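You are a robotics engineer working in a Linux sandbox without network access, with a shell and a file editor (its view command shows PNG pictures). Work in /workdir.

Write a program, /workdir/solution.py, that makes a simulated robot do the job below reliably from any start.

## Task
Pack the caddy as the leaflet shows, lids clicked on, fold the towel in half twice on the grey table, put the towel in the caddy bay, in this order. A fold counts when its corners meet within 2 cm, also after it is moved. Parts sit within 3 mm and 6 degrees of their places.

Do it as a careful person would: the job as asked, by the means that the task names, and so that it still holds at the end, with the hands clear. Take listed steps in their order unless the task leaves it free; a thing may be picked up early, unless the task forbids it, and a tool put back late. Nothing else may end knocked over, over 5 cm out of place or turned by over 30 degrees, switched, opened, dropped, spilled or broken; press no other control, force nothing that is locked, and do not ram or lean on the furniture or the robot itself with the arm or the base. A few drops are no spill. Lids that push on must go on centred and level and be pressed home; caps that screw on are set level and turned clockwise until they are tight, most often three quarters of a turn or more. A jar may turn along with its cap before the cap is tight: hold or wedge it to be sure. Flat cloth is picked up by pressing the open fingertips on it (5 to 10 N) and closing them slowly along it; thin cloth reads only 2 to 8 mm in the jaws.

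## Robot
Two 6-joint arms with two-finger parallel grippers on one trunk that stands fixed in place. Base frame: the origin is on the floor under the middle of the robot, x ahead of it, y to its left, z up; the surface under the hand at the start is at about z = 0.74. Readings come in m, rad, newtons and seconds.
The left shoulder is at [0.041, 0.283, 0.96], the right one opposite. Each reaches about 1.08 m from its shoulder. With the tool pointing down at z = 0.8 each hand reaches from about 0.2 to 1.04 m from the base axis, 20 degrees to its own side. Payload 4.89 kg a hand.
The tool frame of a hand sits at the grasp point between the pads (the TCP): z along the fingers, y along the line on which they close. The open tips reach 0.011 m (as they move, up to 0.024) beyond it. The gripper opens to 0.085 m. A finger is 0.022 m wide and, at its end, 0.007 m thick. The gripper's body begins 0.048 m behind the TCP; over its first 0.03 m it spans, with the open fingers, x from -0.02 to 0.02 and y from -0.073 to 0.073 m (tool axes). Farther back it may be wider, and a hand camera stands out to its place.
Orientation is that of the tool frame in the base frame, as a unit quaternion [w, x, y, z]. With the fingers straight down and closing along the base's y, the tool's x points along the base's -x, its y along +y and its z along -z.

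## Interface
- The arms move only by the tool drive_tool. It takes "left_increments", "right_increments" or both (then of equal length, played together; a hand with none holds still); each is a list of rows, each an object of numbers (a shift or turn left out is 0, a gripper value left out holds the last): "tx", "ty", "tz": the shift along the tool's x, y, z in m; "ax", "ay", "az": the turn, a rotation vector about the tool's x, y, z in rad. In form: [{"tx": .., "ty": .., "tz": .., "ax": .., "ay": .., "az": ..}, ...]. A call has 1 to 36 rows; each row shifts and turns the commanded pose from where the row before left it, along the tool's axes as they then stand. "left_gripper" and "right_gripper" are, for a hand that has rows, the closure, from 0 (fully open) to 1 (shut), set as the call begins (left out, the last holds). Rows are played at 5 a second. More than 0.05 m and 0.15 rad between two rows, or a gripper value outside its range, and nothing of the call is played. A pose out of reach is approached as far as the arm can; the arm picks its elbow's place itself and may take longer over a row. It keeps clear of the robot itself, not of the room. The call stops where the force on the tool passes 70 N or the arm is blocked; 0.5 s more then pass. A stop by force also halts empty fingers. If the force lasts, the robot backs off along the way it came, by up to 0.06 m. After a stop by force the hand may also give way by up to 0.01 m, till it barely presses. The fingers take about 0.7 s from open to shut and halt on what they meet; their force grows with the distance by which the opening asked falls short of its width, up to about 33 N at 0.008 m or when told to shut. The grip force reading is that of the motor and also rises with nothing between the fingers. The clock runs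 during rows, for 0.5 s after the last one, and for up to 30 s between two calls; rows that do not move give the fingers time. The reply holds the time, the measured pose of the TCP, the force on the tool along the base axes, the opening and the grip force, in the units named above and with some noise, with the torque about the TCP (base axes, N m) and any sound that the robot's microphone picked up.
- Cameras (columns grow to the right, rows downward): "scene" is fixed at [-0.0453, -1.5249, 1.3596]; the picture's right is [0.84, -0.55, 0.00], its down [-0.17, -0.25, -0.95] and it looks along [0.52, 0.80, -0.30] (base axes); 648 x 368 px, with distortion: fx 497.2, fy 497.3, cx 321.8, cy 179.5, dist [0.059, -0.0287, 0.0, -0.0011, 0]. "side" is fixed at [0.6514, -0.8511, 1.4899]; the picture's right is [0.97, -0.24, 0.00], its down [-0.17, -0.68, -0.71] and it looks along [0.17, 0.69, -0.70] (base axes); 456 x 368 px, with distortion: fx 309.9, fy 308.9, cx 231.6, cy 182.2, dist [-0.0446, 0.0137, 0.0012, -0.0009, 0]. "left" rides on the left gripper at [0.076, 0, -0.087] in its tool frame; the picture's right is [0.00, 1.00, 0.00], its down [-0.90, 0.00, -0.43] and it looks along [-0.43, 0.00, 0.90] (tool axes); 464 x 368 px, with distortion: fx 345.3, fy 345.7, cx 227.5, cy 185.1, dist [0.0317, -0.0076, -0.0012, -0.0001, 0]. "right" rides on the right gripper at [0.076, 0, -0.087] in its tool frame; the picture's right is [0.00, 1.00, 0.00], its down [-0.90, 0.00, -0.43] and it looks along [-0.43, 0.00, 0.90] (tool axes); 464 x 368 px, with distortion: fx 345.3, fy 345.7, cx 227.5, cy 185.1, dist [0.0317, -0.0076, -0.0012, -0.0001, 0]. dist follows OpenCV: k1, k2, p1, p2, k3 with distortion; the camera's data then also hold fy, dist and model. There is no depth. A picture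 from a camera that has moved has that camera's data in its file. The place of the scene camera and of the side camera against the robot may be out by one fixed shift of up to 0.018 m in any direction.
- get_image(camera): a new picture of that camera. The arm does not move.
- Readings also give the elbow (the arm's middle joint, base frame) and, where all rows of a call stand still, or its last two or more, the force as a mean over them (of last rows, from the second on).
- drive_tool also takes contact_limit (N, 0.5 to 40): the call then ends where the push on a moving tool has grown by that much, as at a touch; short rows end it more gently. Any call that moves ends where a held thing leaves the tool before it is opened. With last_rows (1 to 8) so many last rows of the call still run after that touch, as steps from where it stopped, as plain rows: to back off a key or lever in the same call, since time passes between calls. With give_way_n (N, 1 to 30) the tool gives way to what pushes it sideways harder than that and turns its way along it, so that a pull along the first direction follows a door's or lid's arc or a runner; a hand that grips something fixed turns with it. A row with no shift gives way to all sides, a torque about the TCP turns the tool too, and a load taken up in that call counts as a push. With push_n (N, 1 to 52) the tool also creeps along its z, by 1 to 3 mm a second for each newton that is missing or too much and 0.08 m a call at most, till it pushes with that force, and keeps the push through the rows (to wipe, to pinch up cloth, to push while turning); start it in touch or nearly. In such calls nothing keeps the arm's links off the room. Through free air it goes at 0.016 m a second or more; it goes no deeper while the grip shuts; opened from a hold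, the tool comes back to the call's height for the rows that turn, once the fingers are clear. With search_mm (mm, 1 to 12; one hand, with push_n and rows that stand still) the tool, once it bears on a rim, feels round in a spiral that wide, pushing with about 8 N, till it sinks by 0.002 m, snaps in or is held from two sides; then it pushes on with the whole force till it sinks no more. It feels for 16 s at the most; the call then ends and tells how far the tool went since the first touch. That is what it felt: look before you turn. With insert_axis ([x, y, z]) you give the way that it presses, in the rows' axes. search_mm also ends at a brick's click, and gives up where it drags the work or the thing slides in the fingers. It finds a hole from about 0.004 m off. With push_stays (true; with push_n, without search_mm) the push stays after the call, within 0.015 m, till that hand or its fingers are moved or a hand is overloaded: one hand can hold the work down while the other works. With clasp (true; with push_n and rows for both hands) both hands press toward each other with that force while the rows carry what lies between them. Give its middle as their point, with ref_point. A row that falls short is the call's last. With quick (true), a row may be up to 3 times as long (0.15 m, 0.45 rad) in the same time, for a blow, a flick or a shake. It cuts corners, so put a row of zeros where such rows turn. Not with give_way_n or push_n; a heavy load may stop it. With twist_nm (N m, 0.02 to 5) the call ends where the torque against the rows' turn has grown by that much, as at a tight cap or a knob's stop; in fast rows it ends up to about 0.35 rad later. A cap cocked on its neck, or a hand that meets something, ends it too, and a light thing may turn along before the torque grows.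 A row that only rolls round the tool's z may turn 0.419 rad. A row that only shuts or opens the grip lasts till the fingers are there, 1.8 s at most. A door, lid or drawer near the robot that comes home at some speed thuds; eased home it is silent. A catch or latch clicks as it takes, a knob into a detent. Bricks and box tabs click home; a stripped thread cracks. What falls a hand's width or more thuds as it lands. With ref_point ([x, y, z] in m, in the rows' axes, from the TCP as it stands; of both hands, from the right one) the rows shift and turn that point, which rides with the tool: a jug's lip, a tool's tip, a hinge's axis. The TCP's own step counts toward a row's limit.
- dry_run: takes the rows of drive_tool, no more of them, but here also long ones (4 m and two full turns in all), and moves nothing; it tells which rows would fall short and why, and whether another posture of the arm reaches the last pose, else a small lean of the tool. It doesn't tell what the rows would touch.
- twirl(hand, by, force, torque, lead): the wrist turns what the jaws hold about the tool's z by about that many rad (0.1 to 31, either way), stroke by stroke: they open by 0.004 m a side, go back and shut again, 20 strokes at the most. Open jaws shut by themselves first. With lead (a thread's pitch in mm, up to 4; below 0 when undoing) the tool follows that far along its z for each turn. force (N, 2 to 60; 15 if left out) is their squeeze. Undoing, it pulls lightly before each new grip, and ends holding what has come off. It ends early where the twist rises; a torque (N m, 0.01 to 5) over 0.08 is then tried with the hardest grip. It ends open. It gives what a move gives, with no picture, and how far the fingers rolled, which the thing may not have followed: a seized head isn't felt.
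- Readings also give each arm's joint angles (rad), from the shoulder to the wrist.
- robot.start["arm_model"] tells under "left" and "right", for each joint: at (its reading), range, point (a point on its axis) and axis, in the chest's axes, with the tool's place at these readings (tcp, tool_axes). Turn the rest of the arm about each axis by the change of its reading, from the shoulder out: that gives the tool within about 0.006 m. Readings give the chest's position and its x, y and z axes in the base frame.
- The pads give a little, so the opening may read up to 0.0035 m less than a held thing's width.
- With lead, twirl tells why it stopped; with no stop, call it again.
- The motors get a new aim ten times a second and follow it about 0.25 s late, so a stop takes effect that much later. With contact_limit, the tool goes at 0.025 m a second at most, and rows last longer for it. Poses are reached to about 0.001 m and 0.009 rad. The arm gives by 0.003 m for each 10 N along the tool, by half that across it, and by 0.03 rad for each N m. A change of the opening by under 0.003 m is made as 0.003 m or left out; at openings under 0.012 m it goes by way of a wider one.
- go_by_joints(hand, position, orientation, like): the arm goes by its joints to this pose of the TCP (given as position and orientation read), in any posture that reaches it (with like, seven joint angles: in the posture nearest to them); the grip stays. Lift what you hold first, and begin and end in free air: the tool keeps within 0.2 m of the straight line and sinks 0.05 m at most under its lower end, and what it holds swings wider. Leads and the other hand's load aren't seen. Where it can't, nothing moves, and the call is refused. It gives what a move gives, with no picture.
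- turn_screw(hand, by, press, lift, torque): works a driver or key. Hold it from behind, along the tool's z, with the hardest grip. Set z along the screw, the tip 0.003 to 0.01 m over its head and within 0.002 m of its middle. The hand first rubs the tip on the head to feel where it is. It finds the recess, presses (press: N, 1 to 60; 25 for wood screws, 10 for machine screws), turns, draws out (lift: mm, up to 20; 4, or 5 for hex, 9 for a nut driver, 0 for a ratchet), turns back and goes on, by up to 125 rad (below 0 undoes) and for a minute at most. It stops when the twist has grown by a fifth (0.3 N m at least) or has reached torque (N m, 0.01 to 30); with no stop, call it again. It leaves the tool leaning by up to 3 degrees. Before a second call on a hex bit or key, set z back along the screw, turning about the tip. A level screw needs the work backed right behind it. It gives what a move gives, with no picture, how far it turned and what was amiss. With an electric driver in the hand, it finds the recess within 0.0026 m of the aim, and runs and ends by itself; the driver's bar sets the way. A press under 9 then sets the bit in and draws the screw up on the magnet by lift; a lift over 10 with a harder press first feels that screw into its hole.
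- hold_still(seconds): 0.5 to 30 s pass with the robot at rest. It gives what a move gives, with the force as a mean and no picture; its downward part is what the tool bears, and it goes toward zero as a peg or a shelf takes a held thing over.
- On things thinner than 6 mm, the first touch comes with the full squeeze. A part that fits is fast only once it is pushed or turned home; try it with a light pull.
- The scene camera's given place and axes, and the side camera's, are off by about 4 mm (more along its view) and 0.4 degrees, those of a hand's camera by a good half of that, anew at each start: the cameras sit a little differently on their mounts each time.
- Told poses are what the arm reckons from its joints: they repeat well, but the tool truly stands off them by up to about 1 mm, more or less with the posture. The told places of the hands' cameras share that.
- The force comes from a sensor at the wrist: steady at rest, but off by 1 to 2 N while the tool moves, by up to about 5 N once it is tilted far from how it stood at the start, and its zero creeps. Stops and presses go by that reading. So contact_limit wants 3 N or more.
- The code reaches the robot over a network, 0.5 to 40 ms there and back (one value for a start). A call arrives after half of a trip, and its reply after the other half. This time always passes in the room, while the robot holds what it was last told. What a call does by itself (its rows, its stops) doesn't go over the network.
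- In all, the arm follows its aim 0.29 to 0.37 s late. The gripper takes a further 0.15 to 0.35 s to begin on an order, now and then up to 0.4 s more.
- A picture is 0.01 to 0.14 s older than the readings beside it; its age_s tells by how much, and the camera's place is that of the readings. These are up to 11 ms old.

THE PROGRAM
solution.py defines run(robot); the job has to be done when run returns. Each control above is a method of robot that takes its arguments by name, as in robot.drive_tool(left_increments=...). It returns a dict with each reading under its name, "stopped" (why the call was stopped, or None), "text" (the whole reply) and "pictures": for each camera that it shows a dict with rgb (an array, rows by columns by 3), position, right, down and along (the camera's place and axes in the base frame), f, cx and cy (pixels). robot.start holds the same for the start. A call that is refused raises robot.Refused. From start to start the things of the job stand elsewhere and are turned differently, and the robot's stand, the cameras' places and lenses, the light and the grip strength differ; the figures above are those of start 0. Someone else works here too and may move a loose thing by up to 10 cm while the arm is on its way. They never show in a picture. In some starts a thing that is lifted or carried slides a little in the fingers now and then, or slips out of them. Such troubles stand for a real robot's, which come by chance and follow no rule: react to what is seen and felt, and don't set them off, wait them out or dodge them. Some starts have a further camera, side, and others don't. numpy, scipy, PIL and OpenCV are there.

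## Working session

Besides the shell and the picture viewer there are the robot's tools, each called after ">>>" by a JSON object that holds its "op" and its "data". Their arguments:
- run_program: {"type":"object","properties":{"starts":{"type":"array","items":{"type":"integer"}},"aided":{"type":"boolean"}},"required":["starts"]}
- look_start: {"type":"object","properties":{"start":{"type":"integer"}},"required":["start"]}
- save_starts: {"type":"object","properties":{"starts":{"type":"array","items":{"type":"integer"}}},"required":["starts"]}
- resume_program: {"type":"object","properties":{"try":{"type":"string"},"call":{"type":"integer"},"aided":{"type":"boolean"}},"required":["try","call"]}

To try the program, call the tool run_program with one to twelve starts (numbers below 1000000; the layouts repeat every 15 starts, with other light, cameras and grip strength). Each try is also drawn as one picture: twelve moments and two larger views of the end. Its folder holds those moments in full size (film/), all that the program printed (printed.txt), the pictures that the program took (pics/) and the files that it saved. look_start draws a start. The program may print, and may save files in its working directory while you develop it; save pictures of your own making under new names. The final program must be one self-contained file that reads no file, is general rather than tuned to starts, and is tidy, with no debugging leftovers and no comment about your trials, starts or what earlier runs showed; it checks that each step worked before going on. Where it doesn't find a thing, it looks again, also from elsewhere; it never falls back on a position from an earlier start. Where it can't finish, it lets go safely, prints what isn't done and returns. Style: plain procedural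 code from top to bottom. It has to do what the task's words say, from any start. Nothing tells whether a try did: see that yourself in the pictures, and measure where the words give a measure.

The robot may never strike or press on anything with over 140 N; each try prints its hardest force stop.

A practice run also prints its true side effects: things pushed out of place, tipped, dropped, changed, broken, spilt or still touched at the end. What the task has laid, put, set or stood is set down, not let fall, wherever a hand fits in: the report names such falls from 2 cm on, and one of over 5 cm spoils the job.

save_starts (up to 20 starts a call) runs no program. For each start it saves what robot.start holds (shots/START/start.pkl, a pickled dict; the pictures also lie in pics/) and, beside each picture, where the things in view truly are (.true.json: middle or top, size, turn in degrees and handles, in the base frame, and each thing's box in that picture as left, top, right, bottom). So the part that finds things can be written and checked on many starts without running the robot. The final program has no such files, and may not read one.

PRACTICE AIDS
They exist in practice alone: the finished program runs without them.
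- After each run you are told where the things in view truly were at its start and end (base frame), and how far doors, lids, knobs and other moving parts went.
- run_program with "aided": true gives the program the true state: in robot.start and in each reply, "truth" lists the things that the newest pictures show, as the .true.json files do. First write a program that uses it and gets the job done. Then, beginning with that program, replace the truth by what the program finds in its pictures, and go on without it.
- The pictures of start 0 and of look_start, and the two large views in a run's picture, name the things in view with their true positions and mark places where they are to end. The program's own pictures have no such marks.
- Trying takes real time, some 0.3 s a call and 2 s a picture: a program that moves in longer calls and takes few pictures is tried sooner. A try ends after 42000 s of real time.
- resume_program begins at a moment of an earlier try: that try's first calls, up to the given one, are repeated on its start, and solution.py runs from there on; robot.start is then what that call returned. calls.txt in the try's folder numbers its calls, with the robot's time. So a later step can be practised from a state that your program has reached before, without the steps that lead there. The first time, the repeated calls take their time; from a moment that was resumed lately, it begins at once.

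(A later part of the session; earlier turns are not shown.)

```bash
cd /workdir && cat src/c_vision.py
```

```text
# ---------------------------------------------------------------- seeing

def make_view(picture, hand, pose, opening):
    """A picture without distortion or colour cast, with its camera and what the fingers hide."""
    lens = np.array([[picture["f"], 0, picture["cx"]], [0, picture.get("fy", picture["f"]), picture["cy"]],
                     [0, 0, 1.0]])
    size = picture["rgb"].shape[1::-1]
    maps = cv2.initUndistortRectifyMap(lens, np.array(picture.get("dist", np.zeros(5)), float), None, lens,
                                       size, cv2.CV_32FC1)
    rgb = cv2.remap(picture["rgb"].astype(np.float32), *maps, cv2.INTER_CUBIC, borderMode=cv2.BORDER_REPLICATE)
    view = {"hand": hand, "lens": lens, "size": size, "position": np.array(picture["position"], float),
            "axes": np.array([picture["right"], picture["down"], picture["along"]], float)}
    view["clear"] = np.zeros(size[::-1], np.uint8)
    view["clear"][3:-3, 3:-3] = 1
    for side in (-1, 1):
        finger = [(x * half, side * (opening / 2 + y), tip_reach(opening) + z) for x in (-1, 1)
                  for half, y, z in ((0.013, -0.002, 0.001), (0.013, 0.009, 0.001), (0.014, 0.021, -0.025),
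                                     (0.018, 0.062 - opening / 3, -0.06), (0.013, -0.003, -0.06))]
        corners = project(view, pose[:3] + np.array(finger) @ tool_axes(pose).T)
        cv2.fillConvexPoly(view["clear"], cv2.convexHull(corners.astype(np.int32)), 0)
    if hand not in state["white"]:
        pixels = cv2.blur(rgb, (5, 5))[view["clear"] > 0]
        top = pixels.max(1)
        grey = np.median(pixels[(pixels.min(1) > 0.78 * top) & (top > 50) & (top < 235)], axis=0)
        state["white"][hand] = (grey / grey.mean()).astype(np.float32)
    view["rgb"] = np.maximum(rgb, 0) / state["white"][hand]
    view["grey"] = view["rgb"].mean(2)
    view["hsv"] = cv2.cvtColor(cv2.GaussianBlur(view["rgb"], (0, 0), 0.8), cv2.COLOR_RGB2HSV)
    return view


def look(hand):
    picture = state["robot"].get_image(camera=hand)["pictures"][hand]
    return make_view(picture, hand, pose_of(hand), float(reading(hand, "opening")))


def camera(view):
    """Position and axes of the view's camera, put right by what is known of its mount."""
    mount = state["mount"][view["hand"]]
    return view["position"] + mount[:3] @ view["axes"], Rotation.from_rotvec(mount[3:]).as_matrix() @ view["axes"]


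def project(view, points):
    position, axes = camera(view)
    seen = (np.asarray(points, float) - position) @ (view["lens"] @ axes).T
    return seen[..., :2] / np.maximum(seen[..., 2:], 0.01)


def on_level(view, pixels, z):
    """Where the lines of sight through pixels meet the level plane at height z."""
    position, axes = camera(view)
    pixels = np.asarray(pixels, float)
    sight = np.concatenate([pixels, np.ones_like(pixels[..., :1])], -1) @ np.linalg.inv(view["lens"] @ axes).T
    return (position + sight * (z - position[2]) / np.minimum(sight[..., 2:], -1e-6))[..., :2]


def sample(image, pixels):
    pixels = np.asarray(pixels, np.float32)
    flat = pixels.reshape(-1, pixels.shape[-2], 2)
    values = cv2.remap(image.astype(np.float32), flat[..., 0], flat[..., 1], cv2.INTER_LINEAR)
    return values.reshape(pixels.shape[:-1] + image.shape[2:])


def plan_grid(middle, half_x, half_y, cell):
    """Table points as a picture: x grows with the row and y with the column."""
    xs, ys = (np.arange(-half, half, cell) for half in (half_x, half_y))
    return np.stack(np.meshgrid(xs + middle[0], ys + middle[1], indexing="ij"), -1)


def plan_view(view, image, grid, z):
    return sample(image, project(view, np.dstack([grid, np.full(grid.shape[:2], z)])))


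def painted(view, colour):
    hue, tolerance, least, most = PAINT[colour]
    h, s, v = cv2.split(view["hsv"])
    return ((np.abs(wrapped(h - hue, 360)) < tolerance) & (s > least) & (s <= most) & (v > 14)
            & (view["clear"] > 0)).astype(np.uint8)


def tint(view, colour):
    """How much of a colour each pixel has, in a measure that mixes evenly across a blurred edge."""
    pure = cv2.cvtColor(np.array([[[PAINT[colour][0], 1, 1]]], np.float32), cv2.COLOR_HSV2RGB)[0, 0]
    return view["rgb"] @ unit(pure - pure.mean())


def blobs(mask, least):
    """The pixels (column, row) of each patch of a mask, the largest first."""
    count, labels, stats, _ = cv2.connectedComponentsWithStats(mask.astype(np.uint8))
    order = sorted(range(1, count), key=lambda k: -stats[k, cv2.CC_STAT_AREA])
    return [np.argwhere(labels == k)[:, ::-1] for k in order if stats[k, cv2.CC_STAT_AREA] >= least]


def disc_mean(image, radius):
    reach = int(np.ceil(radius))
    disc = (np.hypot(*np.mgrid[-reach:reach + 1, -reach:reach + 1]) <= radius).astype(np.float32)
    return cv2.filter2D(image.astype(np.float32), -1, disc / disc.sum(), borderType=cv2.BORDER_CONSTANT)


# A shape is a list of convex parts; each part is given by the closed loops that span it.

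def loop(corners, spacing):
    corners = np.array(corners, float)
    return np.concatenate([np.linspace(a, b, max(1, int(length(b - a) / spacing)), endpoint=False)
                           for a, b in zip(corners, np.roll(corners, -1, 0))])


def box_part(x0, x1, y0, y1, heights, spacing):
    return [loop([(x0, y0, z), (x1, y0, z), (x1, y1, z), (x0, y1, z)], spacing) for z in heights]


def round_shape(profile):
    angles = np.arange(60) * np.pi / 30
    rings = [np.c_[radius * heading(angles).T, np.full(60, z)] for radius, z in profile]
    return [[a, b] for a, b in zip(rings, rings[1:])]


def caddy_shape():
    return [box_part(-0.096, 0.1, -0.1375, 0.1375, (TABLE, BAY_TOP), 0.005),
            box_part(0.094, 0.165, -0.1375, 0.1375, (TABLE, ROW_TOP), 0.005),
            box_part(-0.064, 0.0134, -0.1925, -0.135, (TABLE, TABLE + 0.0125), 0.005)]


def bottle_shape(foot):
    profile = [(0.028, z) for z in np.arange(0.003, 0.065, 0.01)]
    profile += [(0.027, 0.072), (0.025, 0.087), (0.027, 0.102), (0.028, 0.112), (NECK / 2, 0.124),
                (NECK / 2, 0.132), (NECK / 2, BOTTLE_HEIGHT)]
    return round_shape([(radius, foot + z) for radius, z in profile])


def lid_shape(foot):
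    return round_shape([(LID_WIDTH / 2, foot), (LID_WIDTH / 2, foot + LID_HEIGHT - 0.001)])


def display_shape(foot):
    return [box_part(DISPLAY_X - 0.0083, DISPLAY_X + 0.0083, -0.0174, 0.0174, [foot + WATCH_HEIGHT], 0.001)]


def divider_shape(foot):
    """The bright upper edge of a divider: its top and the two bevels."""
    edge = [(-0.0315, 0.056), (-0.0157, DIVIDER_HEIGHT), (0.0157, DIVIDER_HEIGHT), (0.0315, 0.056)]
    return [[loop([(x0, -0.0015, foot + z0), (x1, -0.0015, foot + z1), (x1, 0.0015, foot + z1),
                   (x0, 0.0015, foot + z0)], 0.0007)] for (x0, z0), (x1, z1) in zip(edge, edge[1:])]


def outline(view, shape, place):
    """The points of a shape on its outline in a view, and the outward direction there."""
    fine = 3
    filled = np.zeros((view["size"][1] * fine, view["size"][0] * fine), np.uint8)
    points, ahead = [], []
    for part in shape:
        corners = (project(view, placed(place, np.concatenate(part))) + 0.5) * fine - 0.5
        cv2.fillConvexPoly(filled, cv2.convexHull(np.round(corners * 16).astype(np.int32)), 1, shift=4)
        for ring in part:
            points.append((ring + np.roll(ring, -1, 0)) / 2)
            ahead.append(np.roll(ring, -1, 0))
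    points, ahead = np.concatenate(points), np.concatenate(ahead)
    pixels = project(view, placed(place, points))
    normals = unit(project(view, placed(place, ahead)) - pixels)[:, ::-1] * [1, -1]
    outer, inner = (sample(filled, (pixels + way * 0.7 * normals + 0.5) * fine - 0.5) > 0.5 for way in (1, -1))
    normals[outer] *= -1
    keep = (outer != inner) & (sample(view["clear"], pixels) > 0.99)
    return points[keep], pixels[keep], normals[keep]


def find_edges(view, colour, pixels, normals, search):
    """How far out along each normal the thing ends, in pixels; not a number where that isn't seen.

    The thing is known by its colour or by being "light" or "dark" against what is around it.
    """
    steps = np.arange(-search - 2, search + 2.01, 0.5)
    lines = pixels[:, None] + steps[:, None] * normals[:, None]
    image = tint(view, colour) if colour in PAINT else view["grey"] * (1 if colour == "light" else -1)
    profile = sample(cv2.GaussianBlur(image, (0, 0), 0.7), lines)
    fall = (profile[:, :-2] - profile[:, 2:]) * (sample(view["clear"], lines)[:, 1:-1] > 0.99)
    if colour in PAINT:
        mask = painted(view, colour)
        inside, outside = (sample(mask, lines[:, 1:-1] + way * 2.5 * normals[:, None]) for way in (-1, 1))
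        allowed = (inside > 0.5) & (outside < 0.5)
    else:
        allowed = np.ones(fall.shape, bool)
    allowed[:, :2] = allowed[:, -2:] = False
    rows = np.arange(len(pixels))
    best = np.clip(np.argmax(fall * allowed, 1), 1, fall.shape[1] - 2)
    before, peak, after = (fall[rows, best + k] for k in (-1, 0, 1))
    offsets = steps[best + 1] + 0.25 * (after - before) / np.maximum(2 * peak - before - after, 1e-6)
    good = allowed[rows, best] & (peak >= np.maximum(before, after)) & (peak > (1.5 if colour in PAINT else 3.0))
    return np.where(good, offsets - 0.3 * (colour in PAINT), np.nan)


def fit(views, shape, colour, place, searches=(12, 5, 2.5), free="xyh"):
    """Fit a shape's outline to the edges in views.

    What may change: x, y, the heading (h), the height (z) and the mount of the views' camera (m).
    Gives the place, the change of height and the share of the outline that lies on an edge.
    """
    hand = views[0]["hand"]
    values = np.array([*place, 0.0, *state["mount"][hand]])
    chosen = np.array([name in free for name in "xyhzmmmmmm"])
    expected = np.array([0.05, 0.05, 0.3, 0.02, 0.003, 0.003, 0.003, 0.006, 0.006, 0.006])
    centre = np.array([*place, 0.0, *np.zeros(6)])
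    share = 0.0

    def misses(trial, marks):
        values[chosen] = trial
        state["mount"][hand] = values[4:].copy()
        return np.concatenate([((project(view, placed(values, points + [0, 0, values[3]])) - edges) * normals).sum(1)
                               for view, points, edges, normals in marks] + [((values - centre) / expected)[chosen]])

    for search in searches:
        marks, total = [], 0
        lifted = [[ring + [0, 0, values[3]] for ring in part] for part in shape]
        for view in views:
            points, pixels, normals = outline(view, lifted, values)
            if len(points) < 10:
                continue
            offsets = find_edges(view, colour, pixels, normals, search)
            seen = ~np.isnan(offsets)
            total += len(points)
            marks.append((view, points[seen] - [0, 0, values[3]], (pixels + offsets[:, None] * normals)[seen],
                          normals[seen]))
        if sum(len(mark[1]) for mark in marks) < 12:
            return values[:3], values[3], 0.0
        best = least_squares(misses, values[chosen], args=(marks,), loss="cauchy", f_scale=search / 4,
                             x_scale=expected[chosen], max_nfev=25).x
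        share = np.sum(np.abs(misses(best, marks)[:-chosen.sum()]) < 1.5) / total
    return values[:3], values[3], share


# ---------------------------------------------------------------- finding the things

def table_grid(cell):
    return plan_grid((0.87, -0.12), 0.3, 0.78, cell)


def ground(point):
    """The height of the table, or of the caddy's floor, at a point."""
    point = relative(state["caddy"], point)
    inside = np.all(np.abs(point - (0.034, 0.0)) < (0.129, 0.136)) or np.all(np.abs(point - POCKET) < (0.036, 0.027))
    return CADDY_FLOOR if inside else TABLE


def under_leaflet(points):
    """Which table points lie under or behind the leaflet, whose pictures look like the parts."""
    behind, aside = np.moveaxis(points - state["rack"][:2], -1, 0)
    return (behind > 0.1) & (np.abs(aside + 0.075) < 0.27)


def caddy_only(view):
    """The view without the bottles and lids that may stand before the caddy's outline."""
    covered = cv2.dilate(sum(painted(view, colour) for colour in COLOURS), np.ones((13, 13), np.uint8))
    return {**view, "clear": view["clear"] * (covered == 0)}


def find_caddy(view):
    """The caddy's place: blue just inside its outline and not just outside."""
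    view, grid, guesses = caddy_only(view), table_grid(0.005), []
    blue, clear = (plan_view(view, image, grid, TABLE + 0.03) for image in (painted(view, "blue"), view["clear"]))
    for angle in np.arange(-30, 31, 4) * DEGREE:
        points = relative((0.0, 0.0, angle), plan_grid((0.0, 0.0), 0.25, 0.25, 0.005))
        outside = (np.abs(points - (0.0345, 0.0)) - (0.1305, 0.1375)).max(-1)
        scores = cv2.filter2D(2 * blue - clear, -1, -np.sign(outside) * (np.abs(outside) < 0.03),
                              borderType=cv2.BORDER_CONSTANT)
        guesses.append((scores.max(), *grid[np.unravel_index(np.argmax(scores), scores.shape)], angle))
    place, _, share = fit([view], caddy_shape(), "blue", max(guesses)[1:], (16, 10, 5, 2.5))
    return place if share > 0.55 and len(outline(view, caddy_shape(), place)[0]) > 80 else None


def round_part(kind, foot):
    return bottle_shape(foot) if kind == "bottle" else lid_shape(foot)


def find_round(views, kind, colour):
    """The place of the bottle or the lid of a colour, outside the caddy's bottle row."""
    cell = 0.003
    grid = table_grid(cell)
    inside, seen, around = np.zeros((3, *grid.shape[:2]))
    for view in views:
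        mask = painted(view, colour)
        for z in ((0.015, 0.045, 0.075, 0.11, 0.135) if kind == "bottle" else (0.01,)):
            paint, clear = (plan_view(view, image, grid, TABLE + z) for image in (mask, view["clear"]))
            inside += disc_mean(paint, 0.022 / cell)
            seen += disc_mean(clear, 0.022 / cell)
            if kind == "lid":
                around += (25 * disc_mean(paint, 0.04 / cell) - 16 * disc_mean(paint, 0.032 / cell)) / 9
    score = (inside - 2 * around) / (seen + (1.0 if kind == "bottle" else 0.2))
    score[np.all(np.abs(relative(state["caddy"], grid) - (ROW_X, 0.0)) < (0.05, 0.15), axis=-1)] = 0
    score[under_leaflet(grid)] = 0
    for _ in range(3):
        point = grid[np.unravel_index(np.argmax(score), score.shape)]
        if score.max() < 0.4:
            break
        score[length(grid - point) < 0.03] = 0
        for view in views:
            place, _, share = fit([view], round_part(kind, ground(point)), colour, (*point, 0.0), (8, 4, 2.5), "xy")
            if share > 0.5 and length(place[:2] - point) < 0.015:
                return place
    return None


def find_watch(view, foot=TABLE):
    """The stopwatch's place, heading toward its buttons: a light display off the middle of a black case."""
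    grid = table_grid(0.0015)
    grey, clear = (plan_view(view, image, grid, foot + WATCH_HEIGHT) for image in (view["grey"], view["clear"]))
    red = plan_view(view, tint(view, "red") * painted(view, "red"), grid, foot + WATCH_HEIGHT / 2)
    dark = cv2.morphologyEx(grey, cv2.MORPH_OPEN, cv2.getStructuringElement(cv2.MORPH_ELLIPSE, (15, 15)))
    found = []
    for patch in blobs((grey > 1.7 * dark + 12) & (clear > 0.99) & ~under_leaflet(grid), 130):
        middle, sides, angle = cv2.minAreaRect(grid[patch[:, 1], patch[:, 0]].astype(np.float32))
        if not (0.028 < max(sides) < 0.042 and 0.011 < min(sides) < 0.024):
            continue
        angle = angle * DEGREE + (np.pi / 2 if sides[0] > sides[1] else 0.0)
        signs = []
        for way in (angle, angle + np.pi):
            ahead, aside = np.moveaxis(relative((*middle, way), grid), -1, 0)
            buttons = np.hypot(ahead - 0.024, np.abs(aside) - 0.0105) < 0.005
            beyond_case = (np.abs(ahead - 0.034) < 0.004) & (np.abs(aside) < 0.01)
            signs.append(red[buttons].max(initial=0) + grey[beyond_case].sum() / 70)
        angle += np.pi * np.argmax(signs)
        place, _, share = fit([view], display_shape(foot), "light",
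                              (*(middle - DISPLAY_X * heading(angle)), wrapped(angle)), (4, 2.5))
        if share > 0.7:
            found.append((max(signs) - min(signs), place))
    return max(found, key=lambda item: item[0])[1] if found else None


def find_rack(view):
    """The place of the wooden rack behind the caddy, heading along its grooves."""
    grid = table_grid(0.002)
    wood = plan_view(view, painted(view, "brown"), grid, TABLE + 0.015) > 0.5
    wood = cv2.morphologyEx(wood.astype(np.uint8), cv2.MORPH_CLOSE, np.ones((9, 9), np.uint8))
    for patch in blobs(cv2.morphologyEx(wood, cv2.MORPH_OPEN, np.ones((9, 9), np.uint8)), 400):
        middle, sides, angle = cv2.minAreaRect(grid[patch[:, 1], patch[:, 0]].astype(np.float32))
        if 0.06 < max(sides) < 0.13 and 0.025 < min(sides) < 0.07:
            return np.array([*middle, wrapped(angle * DEGREE + (np.pi / 2 if sides[0] > sides[1] else 0.0), np.pi)])
    return None


def find_dividers(view, rack):
    """The places of the dividers in a view along the rack: thin light edges of a known course."""
    xs = np.linspace(-0.03, 0.03, 21)
    course = np.c_[xs, 0 * xs, CADDY_FLOOR + DIVIDER_HEIGHT - np.maximum(np.abs(xs) - 0.0157, 0) * 1.27]
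    grid = plan_grid((0.0, 0.0), 0.036, 0.06, 0.001)
    grey = cv2.GaussianBlur(view["grey"], (0, 0), 1.0)
    angles = rack[2] + np.arange(-12, 13, 3) * DEGREE
    scores = []
    for angle in angles:
        points = np.pad(placed(rack, grid), ((0, 0), (0, 0), (0, 1)))[:, :, None] + placed((0, 0, angle), course)
        across = np.array([*(0.0035 * heading(angle + np.pi / 2)), 0.0])
        edge, *flanks = (sample(grey, project(view, points + side * across)) for side in (0, -1, 1))
        scores.append(np.tanh(5 * (edge / (np.maximum(*flanks) + 1) - 1)).mean(-1))
    scores, found = np.array(scores), []
    for _ in range(3):
        k, row, column = np.unravel_index(np.argmax(scores), scores.shape)
        if scores[k, row, column] < 0.25:
            break
        scores[:, np.abs(grid[..., 1] - grid[row, column, 1]) < 0.025] = 0
        place, _, share = fit([view], divider_shape(CADDY_FLOOR), "light", (*placed(rack, grid[row, column]), angles[k]),
                              (3, 2, 1.5))
        if share > 0.5:
            found.append(place)
    return sorted(found, key=lambda place: place[1])


def towel_plan(view, cell, z=TABLE + 0.005):
    """A plan of the table, and in it the mask of the towel and of what the view shows."""
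    grid = plan_grid((0.8, 0.0), 0.35, 0.7, cell)
    mask = painted(view, "pink") & ((view["hsv"][..., 1] < 0.62) | (painted(view, "red") == 0))
    cloth, clear = (plan_view(view, image, grid, z) for image in (mask, view["clear"]))
    return grid, cv2.morphologyEx((cloth > 0.5).astype(np.uint8), cv2.MORPH_OPEN, np.ones((3, 3), np.uint8)), clear > 0.99


def find_towel(view, cell):
    """Points all over the towel."""
    grid, cloth, _ = towel_plan(view, cell)
    patches = blobs(cloth, 0.008 / cell ** 2)
    return grid[patches[0][:, 1], patches[0][:, 0]] if patches else None


def towel_outline(view, z=TABLE + 0.005):
    """The towel's outline, anticlockwise in steps of a millimetre, and which of its points are truly seen."""
    grid, cloth, clear = towel_plan(view, 0.001, z)
    contours = cv2.findContours(cloth, cv2.RETR_EXTERNAL, cv2.CHAIN_APPROX_NONE)[0]
    contour = max(contours, key=cv2.contourArea, default=None)
    if contour is None or cv2.contourArea(contour) < 600:
        raise Trouble("can't see the towel")
    columns, rows = contour[:, 0].T
    points = uniform_filter1d(grid[rows, columns], 3, axis=0, mode="wrap")
    seen = cv2.erode(clear.astype(np.uint8), np.ones((7, 7), np.uint8))[rows, columns] > 0
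    gone = np.concatenate([[0.0], np.cumsum(length(np.diff(points, axis=0)))])
    index = np.searchsorted(gone, np.arange(0.0, gone[-1], 0.001))
    return points[index], seen[index]


def towel_corners(points, seen, span=40):
    """The outward corners of an outline: the tip, the two edges' ways from it, its angle and its crookedness."""
    before, after = np.roll(points, span // 2, 0) - points, np.roll(points, -(span // 2), 0) - points
    angles = (bearing(before.T) - bearing(after.T)) % (2 * np.pi)
    corners = []
    for k in np.flatnonzero((angles < 135 * DEGREE) & (angles <= minimum_filter1d(angles, span, mode="wrap"))):
        sides = [np.take(np.arange(len(points)), k + way * np.arange(6, span), mode="wrap") for way in (1, -1)]
        sides = [points[side[seen[side]]] for side in sides]
        if not seen[k] or min(map(len, sides)) < 12:
            continue
        lines = [np.linalg.svd(side - side.mean(0), full_matrices=False) for side in sides]
        ways = np.array([axes[0] * np.sign(axes[0] @ (side.mean(0) - points[k])) for side, (_, _, axes) in zip(sides, lines)])
        normals = np.array([axes[1] for _, _, axes in lines])
        tip = np.linalg.lstsq(normals, [normal @ side.mean(0) for normal, side in zip(normals, sides)], rcond=None)[0]
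        corners.append({"tip": tip if length(tip - points[k]) < 0.006 else points[k], "ways": ways,
                        "angle": np.arccos(np.clip(ways[0] @ ways[1], -1, 1)), "index": k,
                        "crooked": max(spread[1] for _, spread, _ in lines) / np.sqrt(span) + length(tip - points[k]) / 5})
    return corners


def read_leaflet(view):
    """The colours of the four round bottle tops in the leaflet's plan, from the robot's left."""
    blue = painted(view, "blue") | (view["grey"] < 0.45 * np.percentile(view["grey"], 90))
    spots = []
    for colour in COLOURS:
        hue, tolerance = PAINT[colour][:2]
        h, s, _ = cv2.split(view["hsv"])
        for patch in blobs((np.abs(wrapped(h - hue, 360)) < tolerance + 2) & (s > 0.45) & (view["clear"] > 0), 50):
            middle, radius = cv2.minEnclosingCircle(patch.astype(np.float32))
            ring = np.array(middle) + (1.2 * radius + 1) * heading(np.arange(24) * np.pi / 12).T
            if len(patch) > 0.55 * np.pi * radius ** 2 and sample(blue, ring).mean() > 0.5:
                spots.append((colour, np.array(middle), radius))
    for _, middle, radius in spots:
        row = [(on_level(view, pixel, TABLE)[1], colour) for colour, pixel, _ in spots
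               if length(pixel - middle) < 9.5 * radius and abs(pixel[1] - middle[1]) < 1.5 * radius]
        if sorted(colour for _, colour in row) == sorted(COLOURS):
            return [colour for _, colour in sorted(row, reverse=True)]
    return None
```

```bash
cd /workdir && sed -n 1,300p src/d_pack.py
```

```text
# ---------------------------------------------------------------- keeping clear

def obstacles(without=None):
    """What stands on the table, as rounded upright blocks: x, y, heading, half sides, rounding, top."""
    caddy, rack = state["caddy"], state["rack"]
    parts = [(-0.0945, 0.0, 0.002, 0.1375, BAY_TOP), (0.0, 0.136, 0.096, 0.002, BAY_TOP),
             (0.0, -0.136, 0.096, 0.002, BAY_TOP), (ROW_X, 0.0, 0.0355, 0.1375, ROW_TOP),
             (ROW_X, 0.0, 0.02, PITCH, CADDY_FLOOR + DIVIDER_HEIGHT), (*POCKET, 0.039, 0.03, TABLE + 0.0125)]
    blocks = [(*placed(caddy, part[:2]), caddy[2], *part[2:4], 0.0, part[4]) for part in parts]
    blocks.append((*rack, 0.02, 0.047, 0.0, RACK_TOP))
    blocks += [(rack[0] + 0.1 + behind, rack[1] - 0.075, 0.0, 0.1, 0.225, 0.0, TABLE + height)
               for behind, height in ((0.095, 0.03), (0.12, 0.1), (0.15, 0.3))]
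    blocks += [(*place, *SIZES[thing[0]][:3], ground(place) + SIZES[thing[0]][3])
               for thing, place in state["loose"].items() if thing != without]
    for kind, colour in state["stowed"]:
        if kind in ("bottle", "lid"):
            radius, top = (0.028, CADDY_FLOOR + BOTTLE_HEIGHT) if kind == "bottle" else (0.02, LID_SEAT + SPOUT_TOP)
            blocks.append((*compartment(colour), 0.0, 0.0, radius, top))
    blocks += [(*point, 0.0, 0.0, 0.0, 0.02, TABLE + 0.05) for point in state["towel"]]
    return np.array(blocks)


def beside(blocks, points):
    """How far each point is from each block, seen from above."""
    offsets = points[..., None, :2] - blocks[:, :2]
    sides = np.stack([(offsets * heading(blocks[:, 2] + turn).T).sum(-1) for turn in (0.0, np.pi / 2)], -1)
    return length(np.maximum(np.abs(sides) - blocks[:, 3:5], 0.0)) - blocks[:, 5]


def hand_balls(opening):
    """The hand as balls (x, y, z, radius) in the tool frame; the last eight are the fingertips."""
    tip = tip_reach(opening)
    balls = [(0.0, 0.0, -0.09, 0.042), (0.0, 0.0, -0.14, 0.045), (0.0, 0.0, -0.19, 0.05), (0.0, 0.0, -0.242, 0.06),
             (0.082, 0.0, -0.095, 0.028), (0.045, 0.0, -0.115, 0.02)]
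    for side in (-1, 1):
        balls += [(0.0, side * 0.05, -0.063, 0.023), (0.0, side * (opening / 4 + 0.031), -0.036, 0.017),
                  (0.0, side * (opening / 2 + 0.01), tip - 0.032, 0.013)]
    balls += [(x, side * (opening / 2 + 0.0035), tip - z, 0.005) for side in (-1, 1) for x in (-0.007, 0.007)
              for z in (0.004, 0.016)]
    return np.array(balls)


def clearance(blocks, hand, pose, opening):
    """The least room between the hand with its wrist and the things or the table."""
    balls = hand_balls(opening)
    points = np.vstack([wrist_joints(hand, pose)[1:], pose[:3] + balls[:, :3] @ tool_axes(pose).T])
    radii = np.array([0.06, 0.06, *balls[:, 3]])
    level, above = beside(blocks, points), points[:, 2:] - blocks[:, 6]
    apart = np.where((level > 0) & (above > 0), np.hypot(level, above), np.maximum(level, above)).min(1)
    return min((apart - radii).min(), (points[:, 2] - radii - TABLE)[:-8].min())


def least_heights(poses, margin):
    """How high the TCP has to be at each pose for the hand and its load to pass over everything."""
    held = state["held"]
    blocks = obstacles(held["thing"])
    balls = np.vstack([hand_balls(held["width"])[:-4], held["load"]])
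    offsets = balls[:, :3] @ np.swapaxes(tool_axes(poses), 1, 2)
    near = beside(blocks, poses[:, None, :3] + offsets) < balls[:, 3:] + margin
    under = np.array([*balls[:-1, 3], 0.0]) - offsets[..., 2]
    return np.maximum((np.where(near, blocks[:, 6], 0.0).max(-1) + under).max(-1), TABLE + under[:, -1]) + 0.015


def carry(goal):
    """Take what a hand holds to a pose: low over the table, and round the things rather than over them."""
    hand = state["held"]["hand"]
    start = pose_of(hand)

    def poses_at(points):
        gone, left = length(points - start[:2]), length(points - goal[:2])
        poses = start + np.outer(gone / (gone + left + 1e-9), goal - start)
        poses[:, :2] = points
        return poses

    grid = plan_grid((start + goal) / 2, *(np.abs(goal - start)[:2] / 2 + 0.16), 0.01)
    points = grid.reshape(-1, 2)
    heights = np.concatenate([least_heights(poses_at(line), 0.02) for line in grid])
    too_far = length(points - PAN_AXIS[hand][:2]) - length(np.array([start, goal])[:, :2] - PAN_AXIS[hand][:2]).max()
    toll = 40 * (heights - heights.min()) + 100 * np.maximum(too_far, 0) + 100 * np.maximum(0.66 - points[:, 0], 0)
    first, last = (np.argmin(length(points - pose[:2])) for pose in (start, goal))
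    links = cKDTree(points).query_pairs(0.015, output_type="ndarray").T
    costs = length(points[links[0]] - points[links[1]]) * (1 + toll[links].mean(0))
    onward = dijkstra(coo_matrix((costs, links), shape=(len(points),) * 2), False, last, True)[1]
    way = [first]
    while way[-1] != last:
        way.append(onward[way[-1]])
    way = np.array([start[:2]] * 3 + list(points[way[1:-1]]) + [goal[:2]] * 3)
    poses = poses_at(np.vstack([start[:2], uniform_filter1d(way, 5, axis=0, mode="nearest")[1:-1], goal[:2]]))
    heights = maximum_filter1d(least_heights(poses, 0.008), 3)
    heights[-1] = max(heights[-1], goal[2])
    apart = length(poses[:, None, :2] - poses[:, :2])
    poses[:, 2] = (heights - 2 * apart).max(1)
    step = 0.016 if state["held"]["thing"][0] == "bottle" else 0.03
    move(hand, *(within_reach(hand, pose, 0.004) for pose in [*poses[:-1:2], poses[-1]]), step=step, rest=1)
    if abs(reading(hand, "opening") - state["held"]["width"]) > 0.006:
        state["held"] = None
        raise Trouble("what the hand held slipped out of the fingers")


def travel(hand, goal, height=0.96, **options):
    """Take an empty hand to a pose by way of a height at which it clears everything."""
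    here = pose_of(hand)
    ways = [within_reach(hand, at_height(pose, height)) for pose in (here, goal) if pose[2] < height - 0.005]
    move(hand, *ways, goal, **options)


def overview_pose(hand):
    return pose_at((0.62, 0.30, 1.2), -35 * DEGREE, 5 * DEGREE) if hand == "left" else pose_at((0.7, -0.4, 1.2))


# ---------------------------------------------------------------- taking stock

def lookouts():
    """Poses from which the right hand's camera sees the table, part by part."""
    return [pose_at((x, y, z), yaw * DEGREE, tilt * DEGREE) for x, y, z, yaw, tilt in (
        (0.70, -0.45, 1.2, 0, 0), (0.74, -0.16, 1.18, 0, 10), (0.72, -0.66, 1.18, 0, 5), (0.84, -0.3, 1.1, 20, 10),
        (0.66, -0.08, 1.15, 35, 10), (0.92, -0.45, 1.05, -90, 0), (0.92, -0.45, 1.05, 90, 0), (0.6, -0.35, 1.25, 0, -10))]


def search_for(name, finder, first=()):
    """Look from one pose after another until the finder makes out its thing."""
    for pose in [*first, *lookouts()]:
        travel("right", within_reach("right", pose), rest=1, opening=FULL_OPENING)
        found = finder(look("right"))
        if found is not None:
            return found
    raise Trouble(f"can't find the {name}")


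def above_caddy(yaw=0.0):
    middle = placed(state["caddy"], (0.04, -0.01))
    return pose_at((*(middle - 0.04 * heading(yaw)), 1.1), yaw)


def calibrate():
    """See the caddy from three sides and from close by, and learn from it how the right camera sits."""
    views = []
    for pose in (above_caddy(np.pi / 2), above_caddy(), above_caddy(-np.pi / 2),
                 pose_at((*placed(state["caddy"], (0.1, 0.0)), 0.97), -np.pi / 2),
                 pose_at((*placed(state["caddy"], (0.1, 0.0)), 0.97), state["caddy"][2])):
        move("right", pose, rest=2)
        views.append(look("right"))
    place, _, share = fit(views, caddy_shape(), "blue", state["caddy"], (12, 6, 3, 2), "xyhm")
    if share < 0.6:
        state["mount"]["right"] = np.zeros(6)
        raise Trouble("the views of the caddy don't agree")
    state["caddy"] = place


def track_caddy(view):
    """Make sure, as far as a view shows it, that the caddy stands where it was; a good view measures it anew."""
    view = caddy_only(view)
    shown = len(outline(view, caddy_shape(), state["caddy"])[0])
    place, _, share = fit([view], caddy_shape(), "blue", state["caddy"], (8, 4, 2.5))
    note("track", place - state["caddy"], shown, share)
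    if shown > 25 and share < 0.3:
        raise Trouble("the caddy isn't where it was seen")
    if shown > 45 and share > 0.75:
        state["caddy"] = place


def refind_caddy():
    state["caddy"] = search_for("caddy", find_caddy, [above_caddy()])


def locate(things):
    """Look over the table until the things are seen, noting all that lies about; gives those that were."""
    views, seen = [look("left")], set()
    towel = find_towel(views[0], 0.025)
    if towel is not None:
        state["towel"] = towel
    for pose in lookouts()[1:]:
        travel("right", within_reach("right", pose), rest=1, opening=FULL_OPENING)
        views = [look("right"), *views[-2:]]
        for thing in [(kind, colour) for kind in ("bottle", "lid") for colour in COLOURS] + [WATCH]:
            if thing not in state["stowed"] | seen:
                place = find_watch(views[0]) if thing == WATCH else find_round(views, *thing)
                if place is not None:
                    state["loose"][thing] = place
                    seen.add(thing)
        if seen.issuperset(things):
            break
    return [thing for thing in things if thing in seen]


# ---------------------------------------------------------------- dividers

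def holding_divider(place, above=0.0):
    """The pose of the hand that holds an upright divider by its faces."""
    return tips_at((*place[:2], CADDY_FLOOR + DIVIDER_HEIGHT - DIVIDER_GRIP + above), place[2], 15 * DEGREE, 0.003)


def racked_dividers():
    rack = state["rack"]
    side_view = pose_at((*placed(rack, (-0.02, 0.0)), 0.94), rack[2] - np.pi / 2)
    travel("right", within_reach("right", side_view), rest=2, opening=FULL_OPENING)
    return find_dividers(look("right"), rack)


def pick_divider(place):
    """Take a divider out of the rack and lift it clear of the others."""
    grasp = holding_divider(place)
    move("right", within_reach("right", at_height(grasp, 0.94)), raised(grasp, 0.04), opening=0.02, rest=1)
    again, _, share = fit([look("right")], divider_shape(CADDY_FLOOR), "light", place, (4, 2.5), "y")
    if share < 0.35 or length(again[:2] - place[:2]) > 0.002:
        raise Trouble("the divider isn't where it was seen")
    if feel("right", grasp, 6.0):
        raise Trouble("the fingers met something over the rack")
    settle("right", grasp)
    if not 0.0005 < set_jaws("right", 0.0) < 0.006:
        set_jaws("right", 0.02)
        raise Trouble("missed the divider")
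    state["held"] = {"hand": "right", "thing": DIVIDER, "opening": 0.016, "groove": place}
    move("right", raised(grasp, 0.03), within_reach("right", raised(grasp, 0.088), 0.004), step=0.02)


def lower_divider(seat, rim):
    """Feel the held divider into the slot at a place, whose rim has this height, and let it go there."""
    entry = rim - CADDY_FLOOR
    for aside in ((0, 0), (-2, 0), (2, 0), (-4, 0), (4, 0), (0, -1.7), (0, 1.7), (-6, 0), (6, 0)):
        place = (*placed(seat, np.array(aside) / 1000), seat[2])
        move("right", at_height(pose_of("right"), holding_divider(place, entry + 0.008)[2]),
             holding_divider(place, entry + 0.008), rest=1)
        settle("right", holding_divider(place, entry + 0.008))
        feel("right", holding_divider(place, entry - 0.012), 6.0, 0.002)
        note("divider at", aside, (pose_of("right") - holding_divider(seat, entry))[:3] * 1000, reading("right", "force"))
        if pose_of("right")[2] < holding_divider(place, entry - 0.0045)[2]:
            break
    else:
        raise Trouble("the divider doesn't enter its slot")
    feel("right", holding_divider(place, -0.006), 10.0, 0.005)
    if pose_of("right")[2] > holding_divider(seat, 0.0015)[2]:
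        wait(["right"], 10, push_n=20, insert_axis=[float(value) for value in -tool_axes(pose_of("right"))[2]])
    short = pose_of("right")[2] - holding_divider(seat)[2]
    note("divider short", short, reading("right", "force"))
    if short > 0.012:
        raise Trouble("the divider sticks in its slot")
    release()
    move("right", at_height(pose_of("right"), 0.87))
    return short


def insert_divider(y):
    dividers = racked_dividers()
    if not dividers:
        state["rack"] = search_for("rack", find_rack)
        raise Trouble("no divider seen in the rack")
    pick_divider(dividers[0])

    def seat():
        return np.array([*placed(state["caddy"], (ROW_X, y)), state["caddy"][2]])

    move("right", holding_divider(seat(), 0.088), holding_divider(seat(), 0.072), step=0.025, rest=1)
    track_caddy(look("right"))
    if lower_divider(seat(), ROW_TOP) > 0.0015:
        top = tips_at((*seat()[:2], CADDY_FLOOR + DIVIDER_HEIGHT), seat()[2], 0.0, 0.0)
        move("right", raised(top, 0.02), opening=0.0, rest=3)
        feel("right", raised(top, -0.006), 8.0, 0.002)
        note("divider top", pose_of("right")[2] - top[2])
        if pose_of("right")[2] > top[2] + 0.002:
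            wait(["right"], 10, push_n=30)


# ---------------------------------------------------------------- picking up and setting down

def name_of(thing):
    return " ".join(thing[::-1])


def grasp_for(thing, place, yaw, tilt):
    """The pose that grasps a thing, the opening to come with and the width to be found."""
    point = place[:2]
    if thing[0] == "bottle":
        opening, width = 0.06, NECK
        ahead, z = 0.009 * np.sin(tilt), 0.127 + 0.009 * np.sin(tilt) ** 2
    elif thing[0] == "lid":
        opening, width = 0.066, LID_WIDTH
        ahead, z = 0.012 * np.sin(tilt), 0.003 + 0.011 * abs(np.sin(tilt))
    else:
        across = abs(wrapped(yaw - place[2], np.pi)) < np.pi / 4
        opening, width = (0.066, WATCH_WIDTH) if across else (0.078, WATCH_LENGTH)
        ahead, z = 0.0, 0.003 + 0.011 * abs(np.sin(tilt)) if across or tilt else 0.0145
    return tips_at((*(point + ahead * heading(yaw)), ground(place) + z), yaw, tilt, width), opening, width


def plan_grasp(thing):
    """The cost, hand, yaw and tilt of the best grasp on a thing, and whether it can go into the caddy so."""
    place, blocks, plans = state["loose"][thing], obstacles(thing), []
    for hand in HANDS:
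        outward = outward_yaw(hand, place)
        if thing == WATCH:
            ways = [(wrapped(place[2] + k * np.pi / 2), tilt) for k in range(4) for tilt in range(-48, 49, 8)]
        else:
            ways = [(outward + turn * DEGREE, tilt) for turn in range(-90, 91, 15)
                    for tilt in (0, 8, 16, 24, 32, 40, 44, 48, 52, 56, 60)]
            ways += [(outward + turn * DEGREE, -tilt) for turn in (-155, 155) for tilt in range(24, 61, 4)]
        for yaw, tilt in ways:
            pose, opening, width = grasp_for(thing, place, yaw, tilt * DEGREE)
            spare = min(spare_reach(hand, pose), spare_reach(hand, backed(pose, 0.045)))
            if spare < 0.005 or abs(yaw) > 170 * DEGREE:
```

```bash
cd /workdir && sed -n 300,572p src/d_pack.py
```

```text
            if spare < 0.005 or abs(yaw) > 170 * DEGREE:
                continue
            room = min(clearance(blocks, hand, backed(pose, back), opening) for back in (0.0, 0.025, 0.05))
            direct = hand == "right" and (0 <= tilt <= 40 if thing[0] == "bottle" else tilt == 0 and width != WATCH_WIDTH)
            cost = (abs(tilt) + 10 * abs(yaw - outward) + 100 * (not direct) + 2000 * max(0.0, 0.016 - spare)
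                    + 3000 * max(0.0, 0.015 - room) + 40000 * max(0.0, 0.004 - room))
            plans.append((cost, hand, yaw, tilt * DEGREE, direct))
    return min(plans, default=(np.inf, None, 0.0, 0.0, False))


def sight(view, thing):
    """A thing's place from close by, or None if it isn't about where it was."""
    place = state["loose"][thing]
    if thing == WATCH:
        fitted, _, share = fit([view], display_shape(ground(place)), "light", place, (12, 6, 2.5))
        return fitted if share > 0.7 else find_watch(view, ground(place))
    fitted, _, share = fit([view], round_part(thing[0], ground(place)), thing[1], place, (24, 10, 4, 2.5),
                           "xy" if view["hand"] == "right" else "xyz")
    return fitted if share > 0.22 else find_round([view], *thing)


def close_on(hand, thing, place, yaw, tilt, opening=None):
    """Come down on a thing from just above it and grip it."""
    grasp, usual, width = grasp_for(thing, place, yaw, tilt)
    opening = opening or usual
    move(hand, backed(grasp, 0.035), opening=opening)
    if feel(hand, grasp, 5.0, 0.005):
        move(hand, backed(grasp, 0.045))
        raise Trouble(f"the fingers met something at the {name_of(thing)}")
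    settle(hand, grasp)
    if not -0.0055 < set_jaws(hand, width - 0.008) - width < 0.006:
        set_jaws(hand, opening)
        move(hand, backed(grasp, 0.045))
        raise Trouble(f"missed the {name_of(thing)}")
    foot = (np.array([*place[:2], ground(place)]) - grasp[:3]) @ tool_axes(grasp)
    state["held"] = {"hand": hand, "thing": thing, "width": width, "opening": opening, "turn": yaw - place[2],
                     "tilt": tilt, "load": (*foot, np.hypot(*SIZES[thing[0]][:2]) + SIZES[thing[0]][2])}


def pick(thing):
    """Grasp a thing; True if it can go into the caddy in that grip."""
    for _ in range(4):
        _, hand, yaw, tilt, direct = plan_grasp(thing)
        if hand is None:
            raise Trouble(f"the {name_of(thing)} is out of reach")
        other = HANDS[hand == "left"]
        if length((pose_of(other) - overview_pose(other))[:3]) > 0.01:
            travel(other, overview_pose(other))
        travel(hand, backed(grasp_for(thing, state["loose"][thing], yaw, tilt)[0], 0.045), opening=0.08, rest=1)
        place = sight(look(hand), thing)
        if place is None:
            raise Trouble(f"the {name_of(thing)} isn't where it was seen")
        change, state["loose"][thing] = place - state["loose"][thing], place
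        if length(change[:2]) < 0.012 and abs(wrapped(change[2])) < 0.15:
            close_on(hand, thing, place, yaw + wrapped(change[2]), tilt)
            return direct
    raise Trouble(f"the {name_of(thing)} doesn't stay in place")


def release(opening=None):
    held, state["held"] = state["held"], None
    set_jaws(held["hand"], opening or held["opening"])
    state["loose"].pop(held["thing"], None)


def put_down():
    """Set what a hand holds on a free spot where the right hand can take it from straight above."""
    hand, thing, tilt = (state["held"][key] for key in ("hand", "thing", "tilt"))
    blocks, here = obstacles(thing), pose_of(hand)
    spots = plan_grid((0.78, state["rack"][1] + 0.15), 0.1, 0.45, 0.01).reshape(-1, 2)
    room = np.minimum(beside(blocks, spots).min(1), 0.085)
    for spot in spots[np.argsort(0.05 * (length(spots - state["caddy"][:2]) + length(spots - here[:2])) - room)]:
        yaw = np.clip(here[5] + outward_yaw(hand, spot) - outward_yaw(hand, here), -170 * DEGREE, 170 * DEGREE)
        place = np.array([*spot, wrapped(yaw - state["held"]["turn"]) if thing == WATCH else 0.0])
        pose, opening, _ = grasp_for(thing, place, yaw, tilt)
        if (spare_reach("right", raised(grasp_for(thing, place, 0.0, 0.0)[0], 0.045)) > 0.025
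                and spare_reach(hand, raised(pose, 0.1)) > 0.01 and clearance(blocks, hand, pose, opening) > 0.004):
            break
    else:
        raise Trouble("no free spot on the table")
    carry(raised(pose, 0.012))
    feel(hand, raised(pose, -0.015), 4.0)
    release()
    state["loose"][thing] = place
    move(hand, backed(pose_of(hand), 0.05))


def fetch(thing):
    """End with the thing in the right hand, in a grip that suits the caddy."""
    for _ in range(3):
        if pick(thing):
            return
        put_down()
    raise Trouble(f"no good grip on the {name_of(thing)}")


# ---------------------------------------------------------------- bottles, lids and stopwatch

def compartment(colour, aside=(0.0, 0.0)):
    y = (1.5 - state["order"].index(colour)) * PITCH
    return np.array([*placed(state["caddy"], np.add((ROW_X, y), aside)), state["caddy"][2]])


def stow_bottle(colour):
    thing = ("bottle", colour)
    fetch(thing)
    tilt = state["held"]["tilt"]

    def standing(above=0.0):
        return raised(grasp_for(thing, compartment(colour), state["caddy"][2], tilt)[0], above)

    carry(standing(0.088))
    track_caddy(look("right"))
    move("right", standing(0.086))
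    for last in (False, False, True):
        feel("right", standing(-0.008), 4.0, 0.005)
        note("bottle short", pose_of("right")[2] - standing()[2], reading("right", "force"))
        if pose_of("right")[2] > standing(0.015)[2]:
            move("right", standing(0.088), step=0.02)
            raise Trouble("the bottle doesn't go into its compartment")
        release(0.054)
        state["stowed"].add(thing)
        move("right", backed(standing(), 0.045), rest=1)
        place, _, share = fit([look("right")], bottle_shape(CADDY_FLOOR)[-4:], colour, compartment(colour),
                              (14, 5, 2.5), "xy")
        off = relative(compartment(colour), place) * (share > 0.25)
        note("bottle off", off, share)
        state["mouth"][colour] = off
        if length(off) < 0.0018 or last:
            return
        close_on("right", thing, place, place[2], tilt, 0.054)
        move("right", raised(pose_of("right"), 0.003), standing(0.003), rest=1)
        settle("right", standing(0.003))


def press_lid(mouth):
    """Press a lid home with a fingertip on either side of its spout."""
    top = tips_at((*mouth[:2], LID_SEAT + LID_HEIGHT), mouth[2], 0.0, 0.024)
    move("right", raised(top, 0.01))
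    set_jaws("right", 0.024)
    feel("right", raised(top, -0.006), 5.0, 0.002)
    note("lid top", pose_of("right")[2] - top[2], reading("right", "force"))
    for push in (25, 40, 52, 52):
        if "snap" not in state["heard"]:
            wait(["right"], 8, push_n=push)
            note("lid press", push, pose_of("right")[2] - top[2], reading("right", "force"))
    home = "snap" in state["heard"] or pose_of("right")[2] < top[2] + 0.0008
    follow({"right": [raised(top, 0.03)]}, openings={"right": 0.03})
    move("right", raised(top, 0.035))
    return home


def click_lid(colour):
    thing = ("lid", colour)
    fetch(thing)

    def on_bottle(above=0.0):
        mouth = compartment(colour, state["mouth"][colour])
        return raised(grasp_for(thing, mouth, mouth[2], 0.0)[0], BOTTLE_HEIGHT + above)

    carry(on_bottle(0.02))
    track_caddy(look("right"))
    move("right", on_bottle(0.008), rest=1)
    settle("right", on_bottle(0.008))
    state["heard"] = ""
    feel("right", on_bottle(-0.018), 6.0, 0.002)
    note("lid touch", pose_of("right")[2] - on_bottle()[2], reading("right", "force"))
    wait(["right"], 6, push_n=16)
    note("lid push", pose_of("right")[2] - on_bottle()[2], reading("right", "force"))
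    if not on_bottle(-0.022)[2] < pose_of("right")[2] < on_bottle(-0.005)[2]:
        move("right", on_bottle(0.02), step=0.01)
        raise Trouble("the lid doesn't go onto its bottle")
    release(0.058)
    state["stowed"].add(thing)
    if "snap" not in state["heard"] and not press_lid(compartment(colour, state["mouth"][colour])):
        print("Not done: no click from the", name_of(thing))


def stow_watch():
    state["loose"][WATCH] = search_for("stopwatch", find_watch)
    fetch(WATCH)
    turn = wrapped(state["held"]["turn"])

    def pocket(aside=0.0):
        return np.array([*placed(state["caddy"], np.add(POCKET, (0.0, aside))), state["caddy"][2]])

    def lying(above=0.0, aside=0.0):
        return raised(grasp_for(WATCH, pocket(aside), pocket()[2] + turn, 0.0)[0], above)

    carry(lying(0.05, -0.006))
    meant, foot = pocket(-0.006), CADDY_FLOOR + pose_of("right")[2] - lying()[2]
    place, _, share = fit([look("right")], display_shape(foot), "light", meant, (12, 6, 2.5))
    note("watch in hand", place - meant, share)
    off = np.array([*(meant - place)[:2], 0.0, 0.0, 0.0, meant[2] - place[2]]) * (share > 0.6)
    if not feel("right", lying(0.016, -0.006) + off, 4.0):
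        for aside in (0.0, -0.0015, 0.0015):
            move("right", lying(0.016, aside) + off, rest=1)
            settle("right", lying(0.016, aside) + off)
            feel("right", lying(-0.006, aside) + off, 4.0, 0.003)
            note("watch short", aside, pose_of("right")[2] - lying()[2], reading("right", "force"))
            if pose_of("right")[2] < lying(0.004)[2]:
                break
    if pose_of("right")[2] > lying(0.006)[2]:
        move("right", lying(0.05, -0.006), step=0.02)
        raise Trouble("the stopwatch doesn't go into its pocket")
    release()
    move("right", lying(0.06), rest=1)
    state["loose"][WATCH] = pocket()
    place = sight(look("right"), WATCH)
    travel("right", above_caddy(), rest=1, opening=FULL_OPENING)
    track_caddy(look("right"))
    note("watch off", None if place is None else place - pocket())
    if place is None or length((place - pocket())[:2]) > 0.0025 or abs(wrapped(place[2] - pocket()[2])) > 5 * DEGREE:
        raise Trouble("the stopwatch doesn't lie right in its pocket")


def stow_next(kind, step):
    wanted = [(kind, colour) for colour in COLOURS if (kind, colour) not in state["stowed"]
              and (kind == "bottle" or ("bottle", colour) in state["stowed"])]
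    if wanted:
        seen = locate(wanted)
        if not seen:
            raise Trouble(f"can't find a {kind}")
        step(min(seen, key=lambda thing: plan_grasp(thing)[0])[1])


def let_go():
    """Put whatever a hand holds down in a safe place."""
    try:
        if state["held"] and state["held"]["thing"] == DIVIDER:
            groove = state["held"]["groove"]
            move("right", at_height(pose_of("right"), holding_divider(groove, 0.088)[2]),
                 within_reach("right", holding_divider(groove, 0.088), 0.004), step=0.025)
            lower_divider(groove, RACK_TOP)
        elif state["held"]:
            put_down()
    except Trouble:
        if state["held"]:
            feel(state["held"]["hand"], at_height(pose_of(state["held"]["hand"]), TABLE + 0.02), 4.0)
            release()


def attempt(step, *arguments, tries=5):
    for _ in range(tries):
        try:
            return step(*arguments)
        except Trouble as trouble:
            print("Trying again:", trouble)
            let_go()
            travel("left", overview_pose("left"))
            refind_caddy()
    raise Trouble("gave up after several tries")


def pack():
    move_hands({hand: [at_height(pose_of(hand), 1.1), overview_pose(hand)] for hand in HANDS},
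               openings={hand: FULL_OPENING for hand in HANDS})
    state["caddy"] = search_for("caddy", find_caddy)
    attempt(calibrate)
    behind = pose_at((*placed(state["caddy"], (0.12, 0.02)), 1.05), 0.0, 15 * DEGREE)
    state["rack"] = search_for("rack", find_rack, [behind])
    reading_pose = pose_at((*placed(state["rack"], (-0.08, -0.06)), 1.03), 0.0, 30 * DEGREE)
    state["order"] = search_for("plan on the leaflet", read_leaflet,
                                [reading_pose, shifted(reading_pose, (0.04, -0.06, 0.0))])
    for y in (-PITCH, 0.0, PITCH):
        attempt(insert_divider, y)
    for _ in COLOURS:
        attempt(stow_next, "bottle", stow_bottle)
    for _ in COLOURS:
        attempt(stow_next, "lid", click_lid)
    attempt(stow_watch)
```

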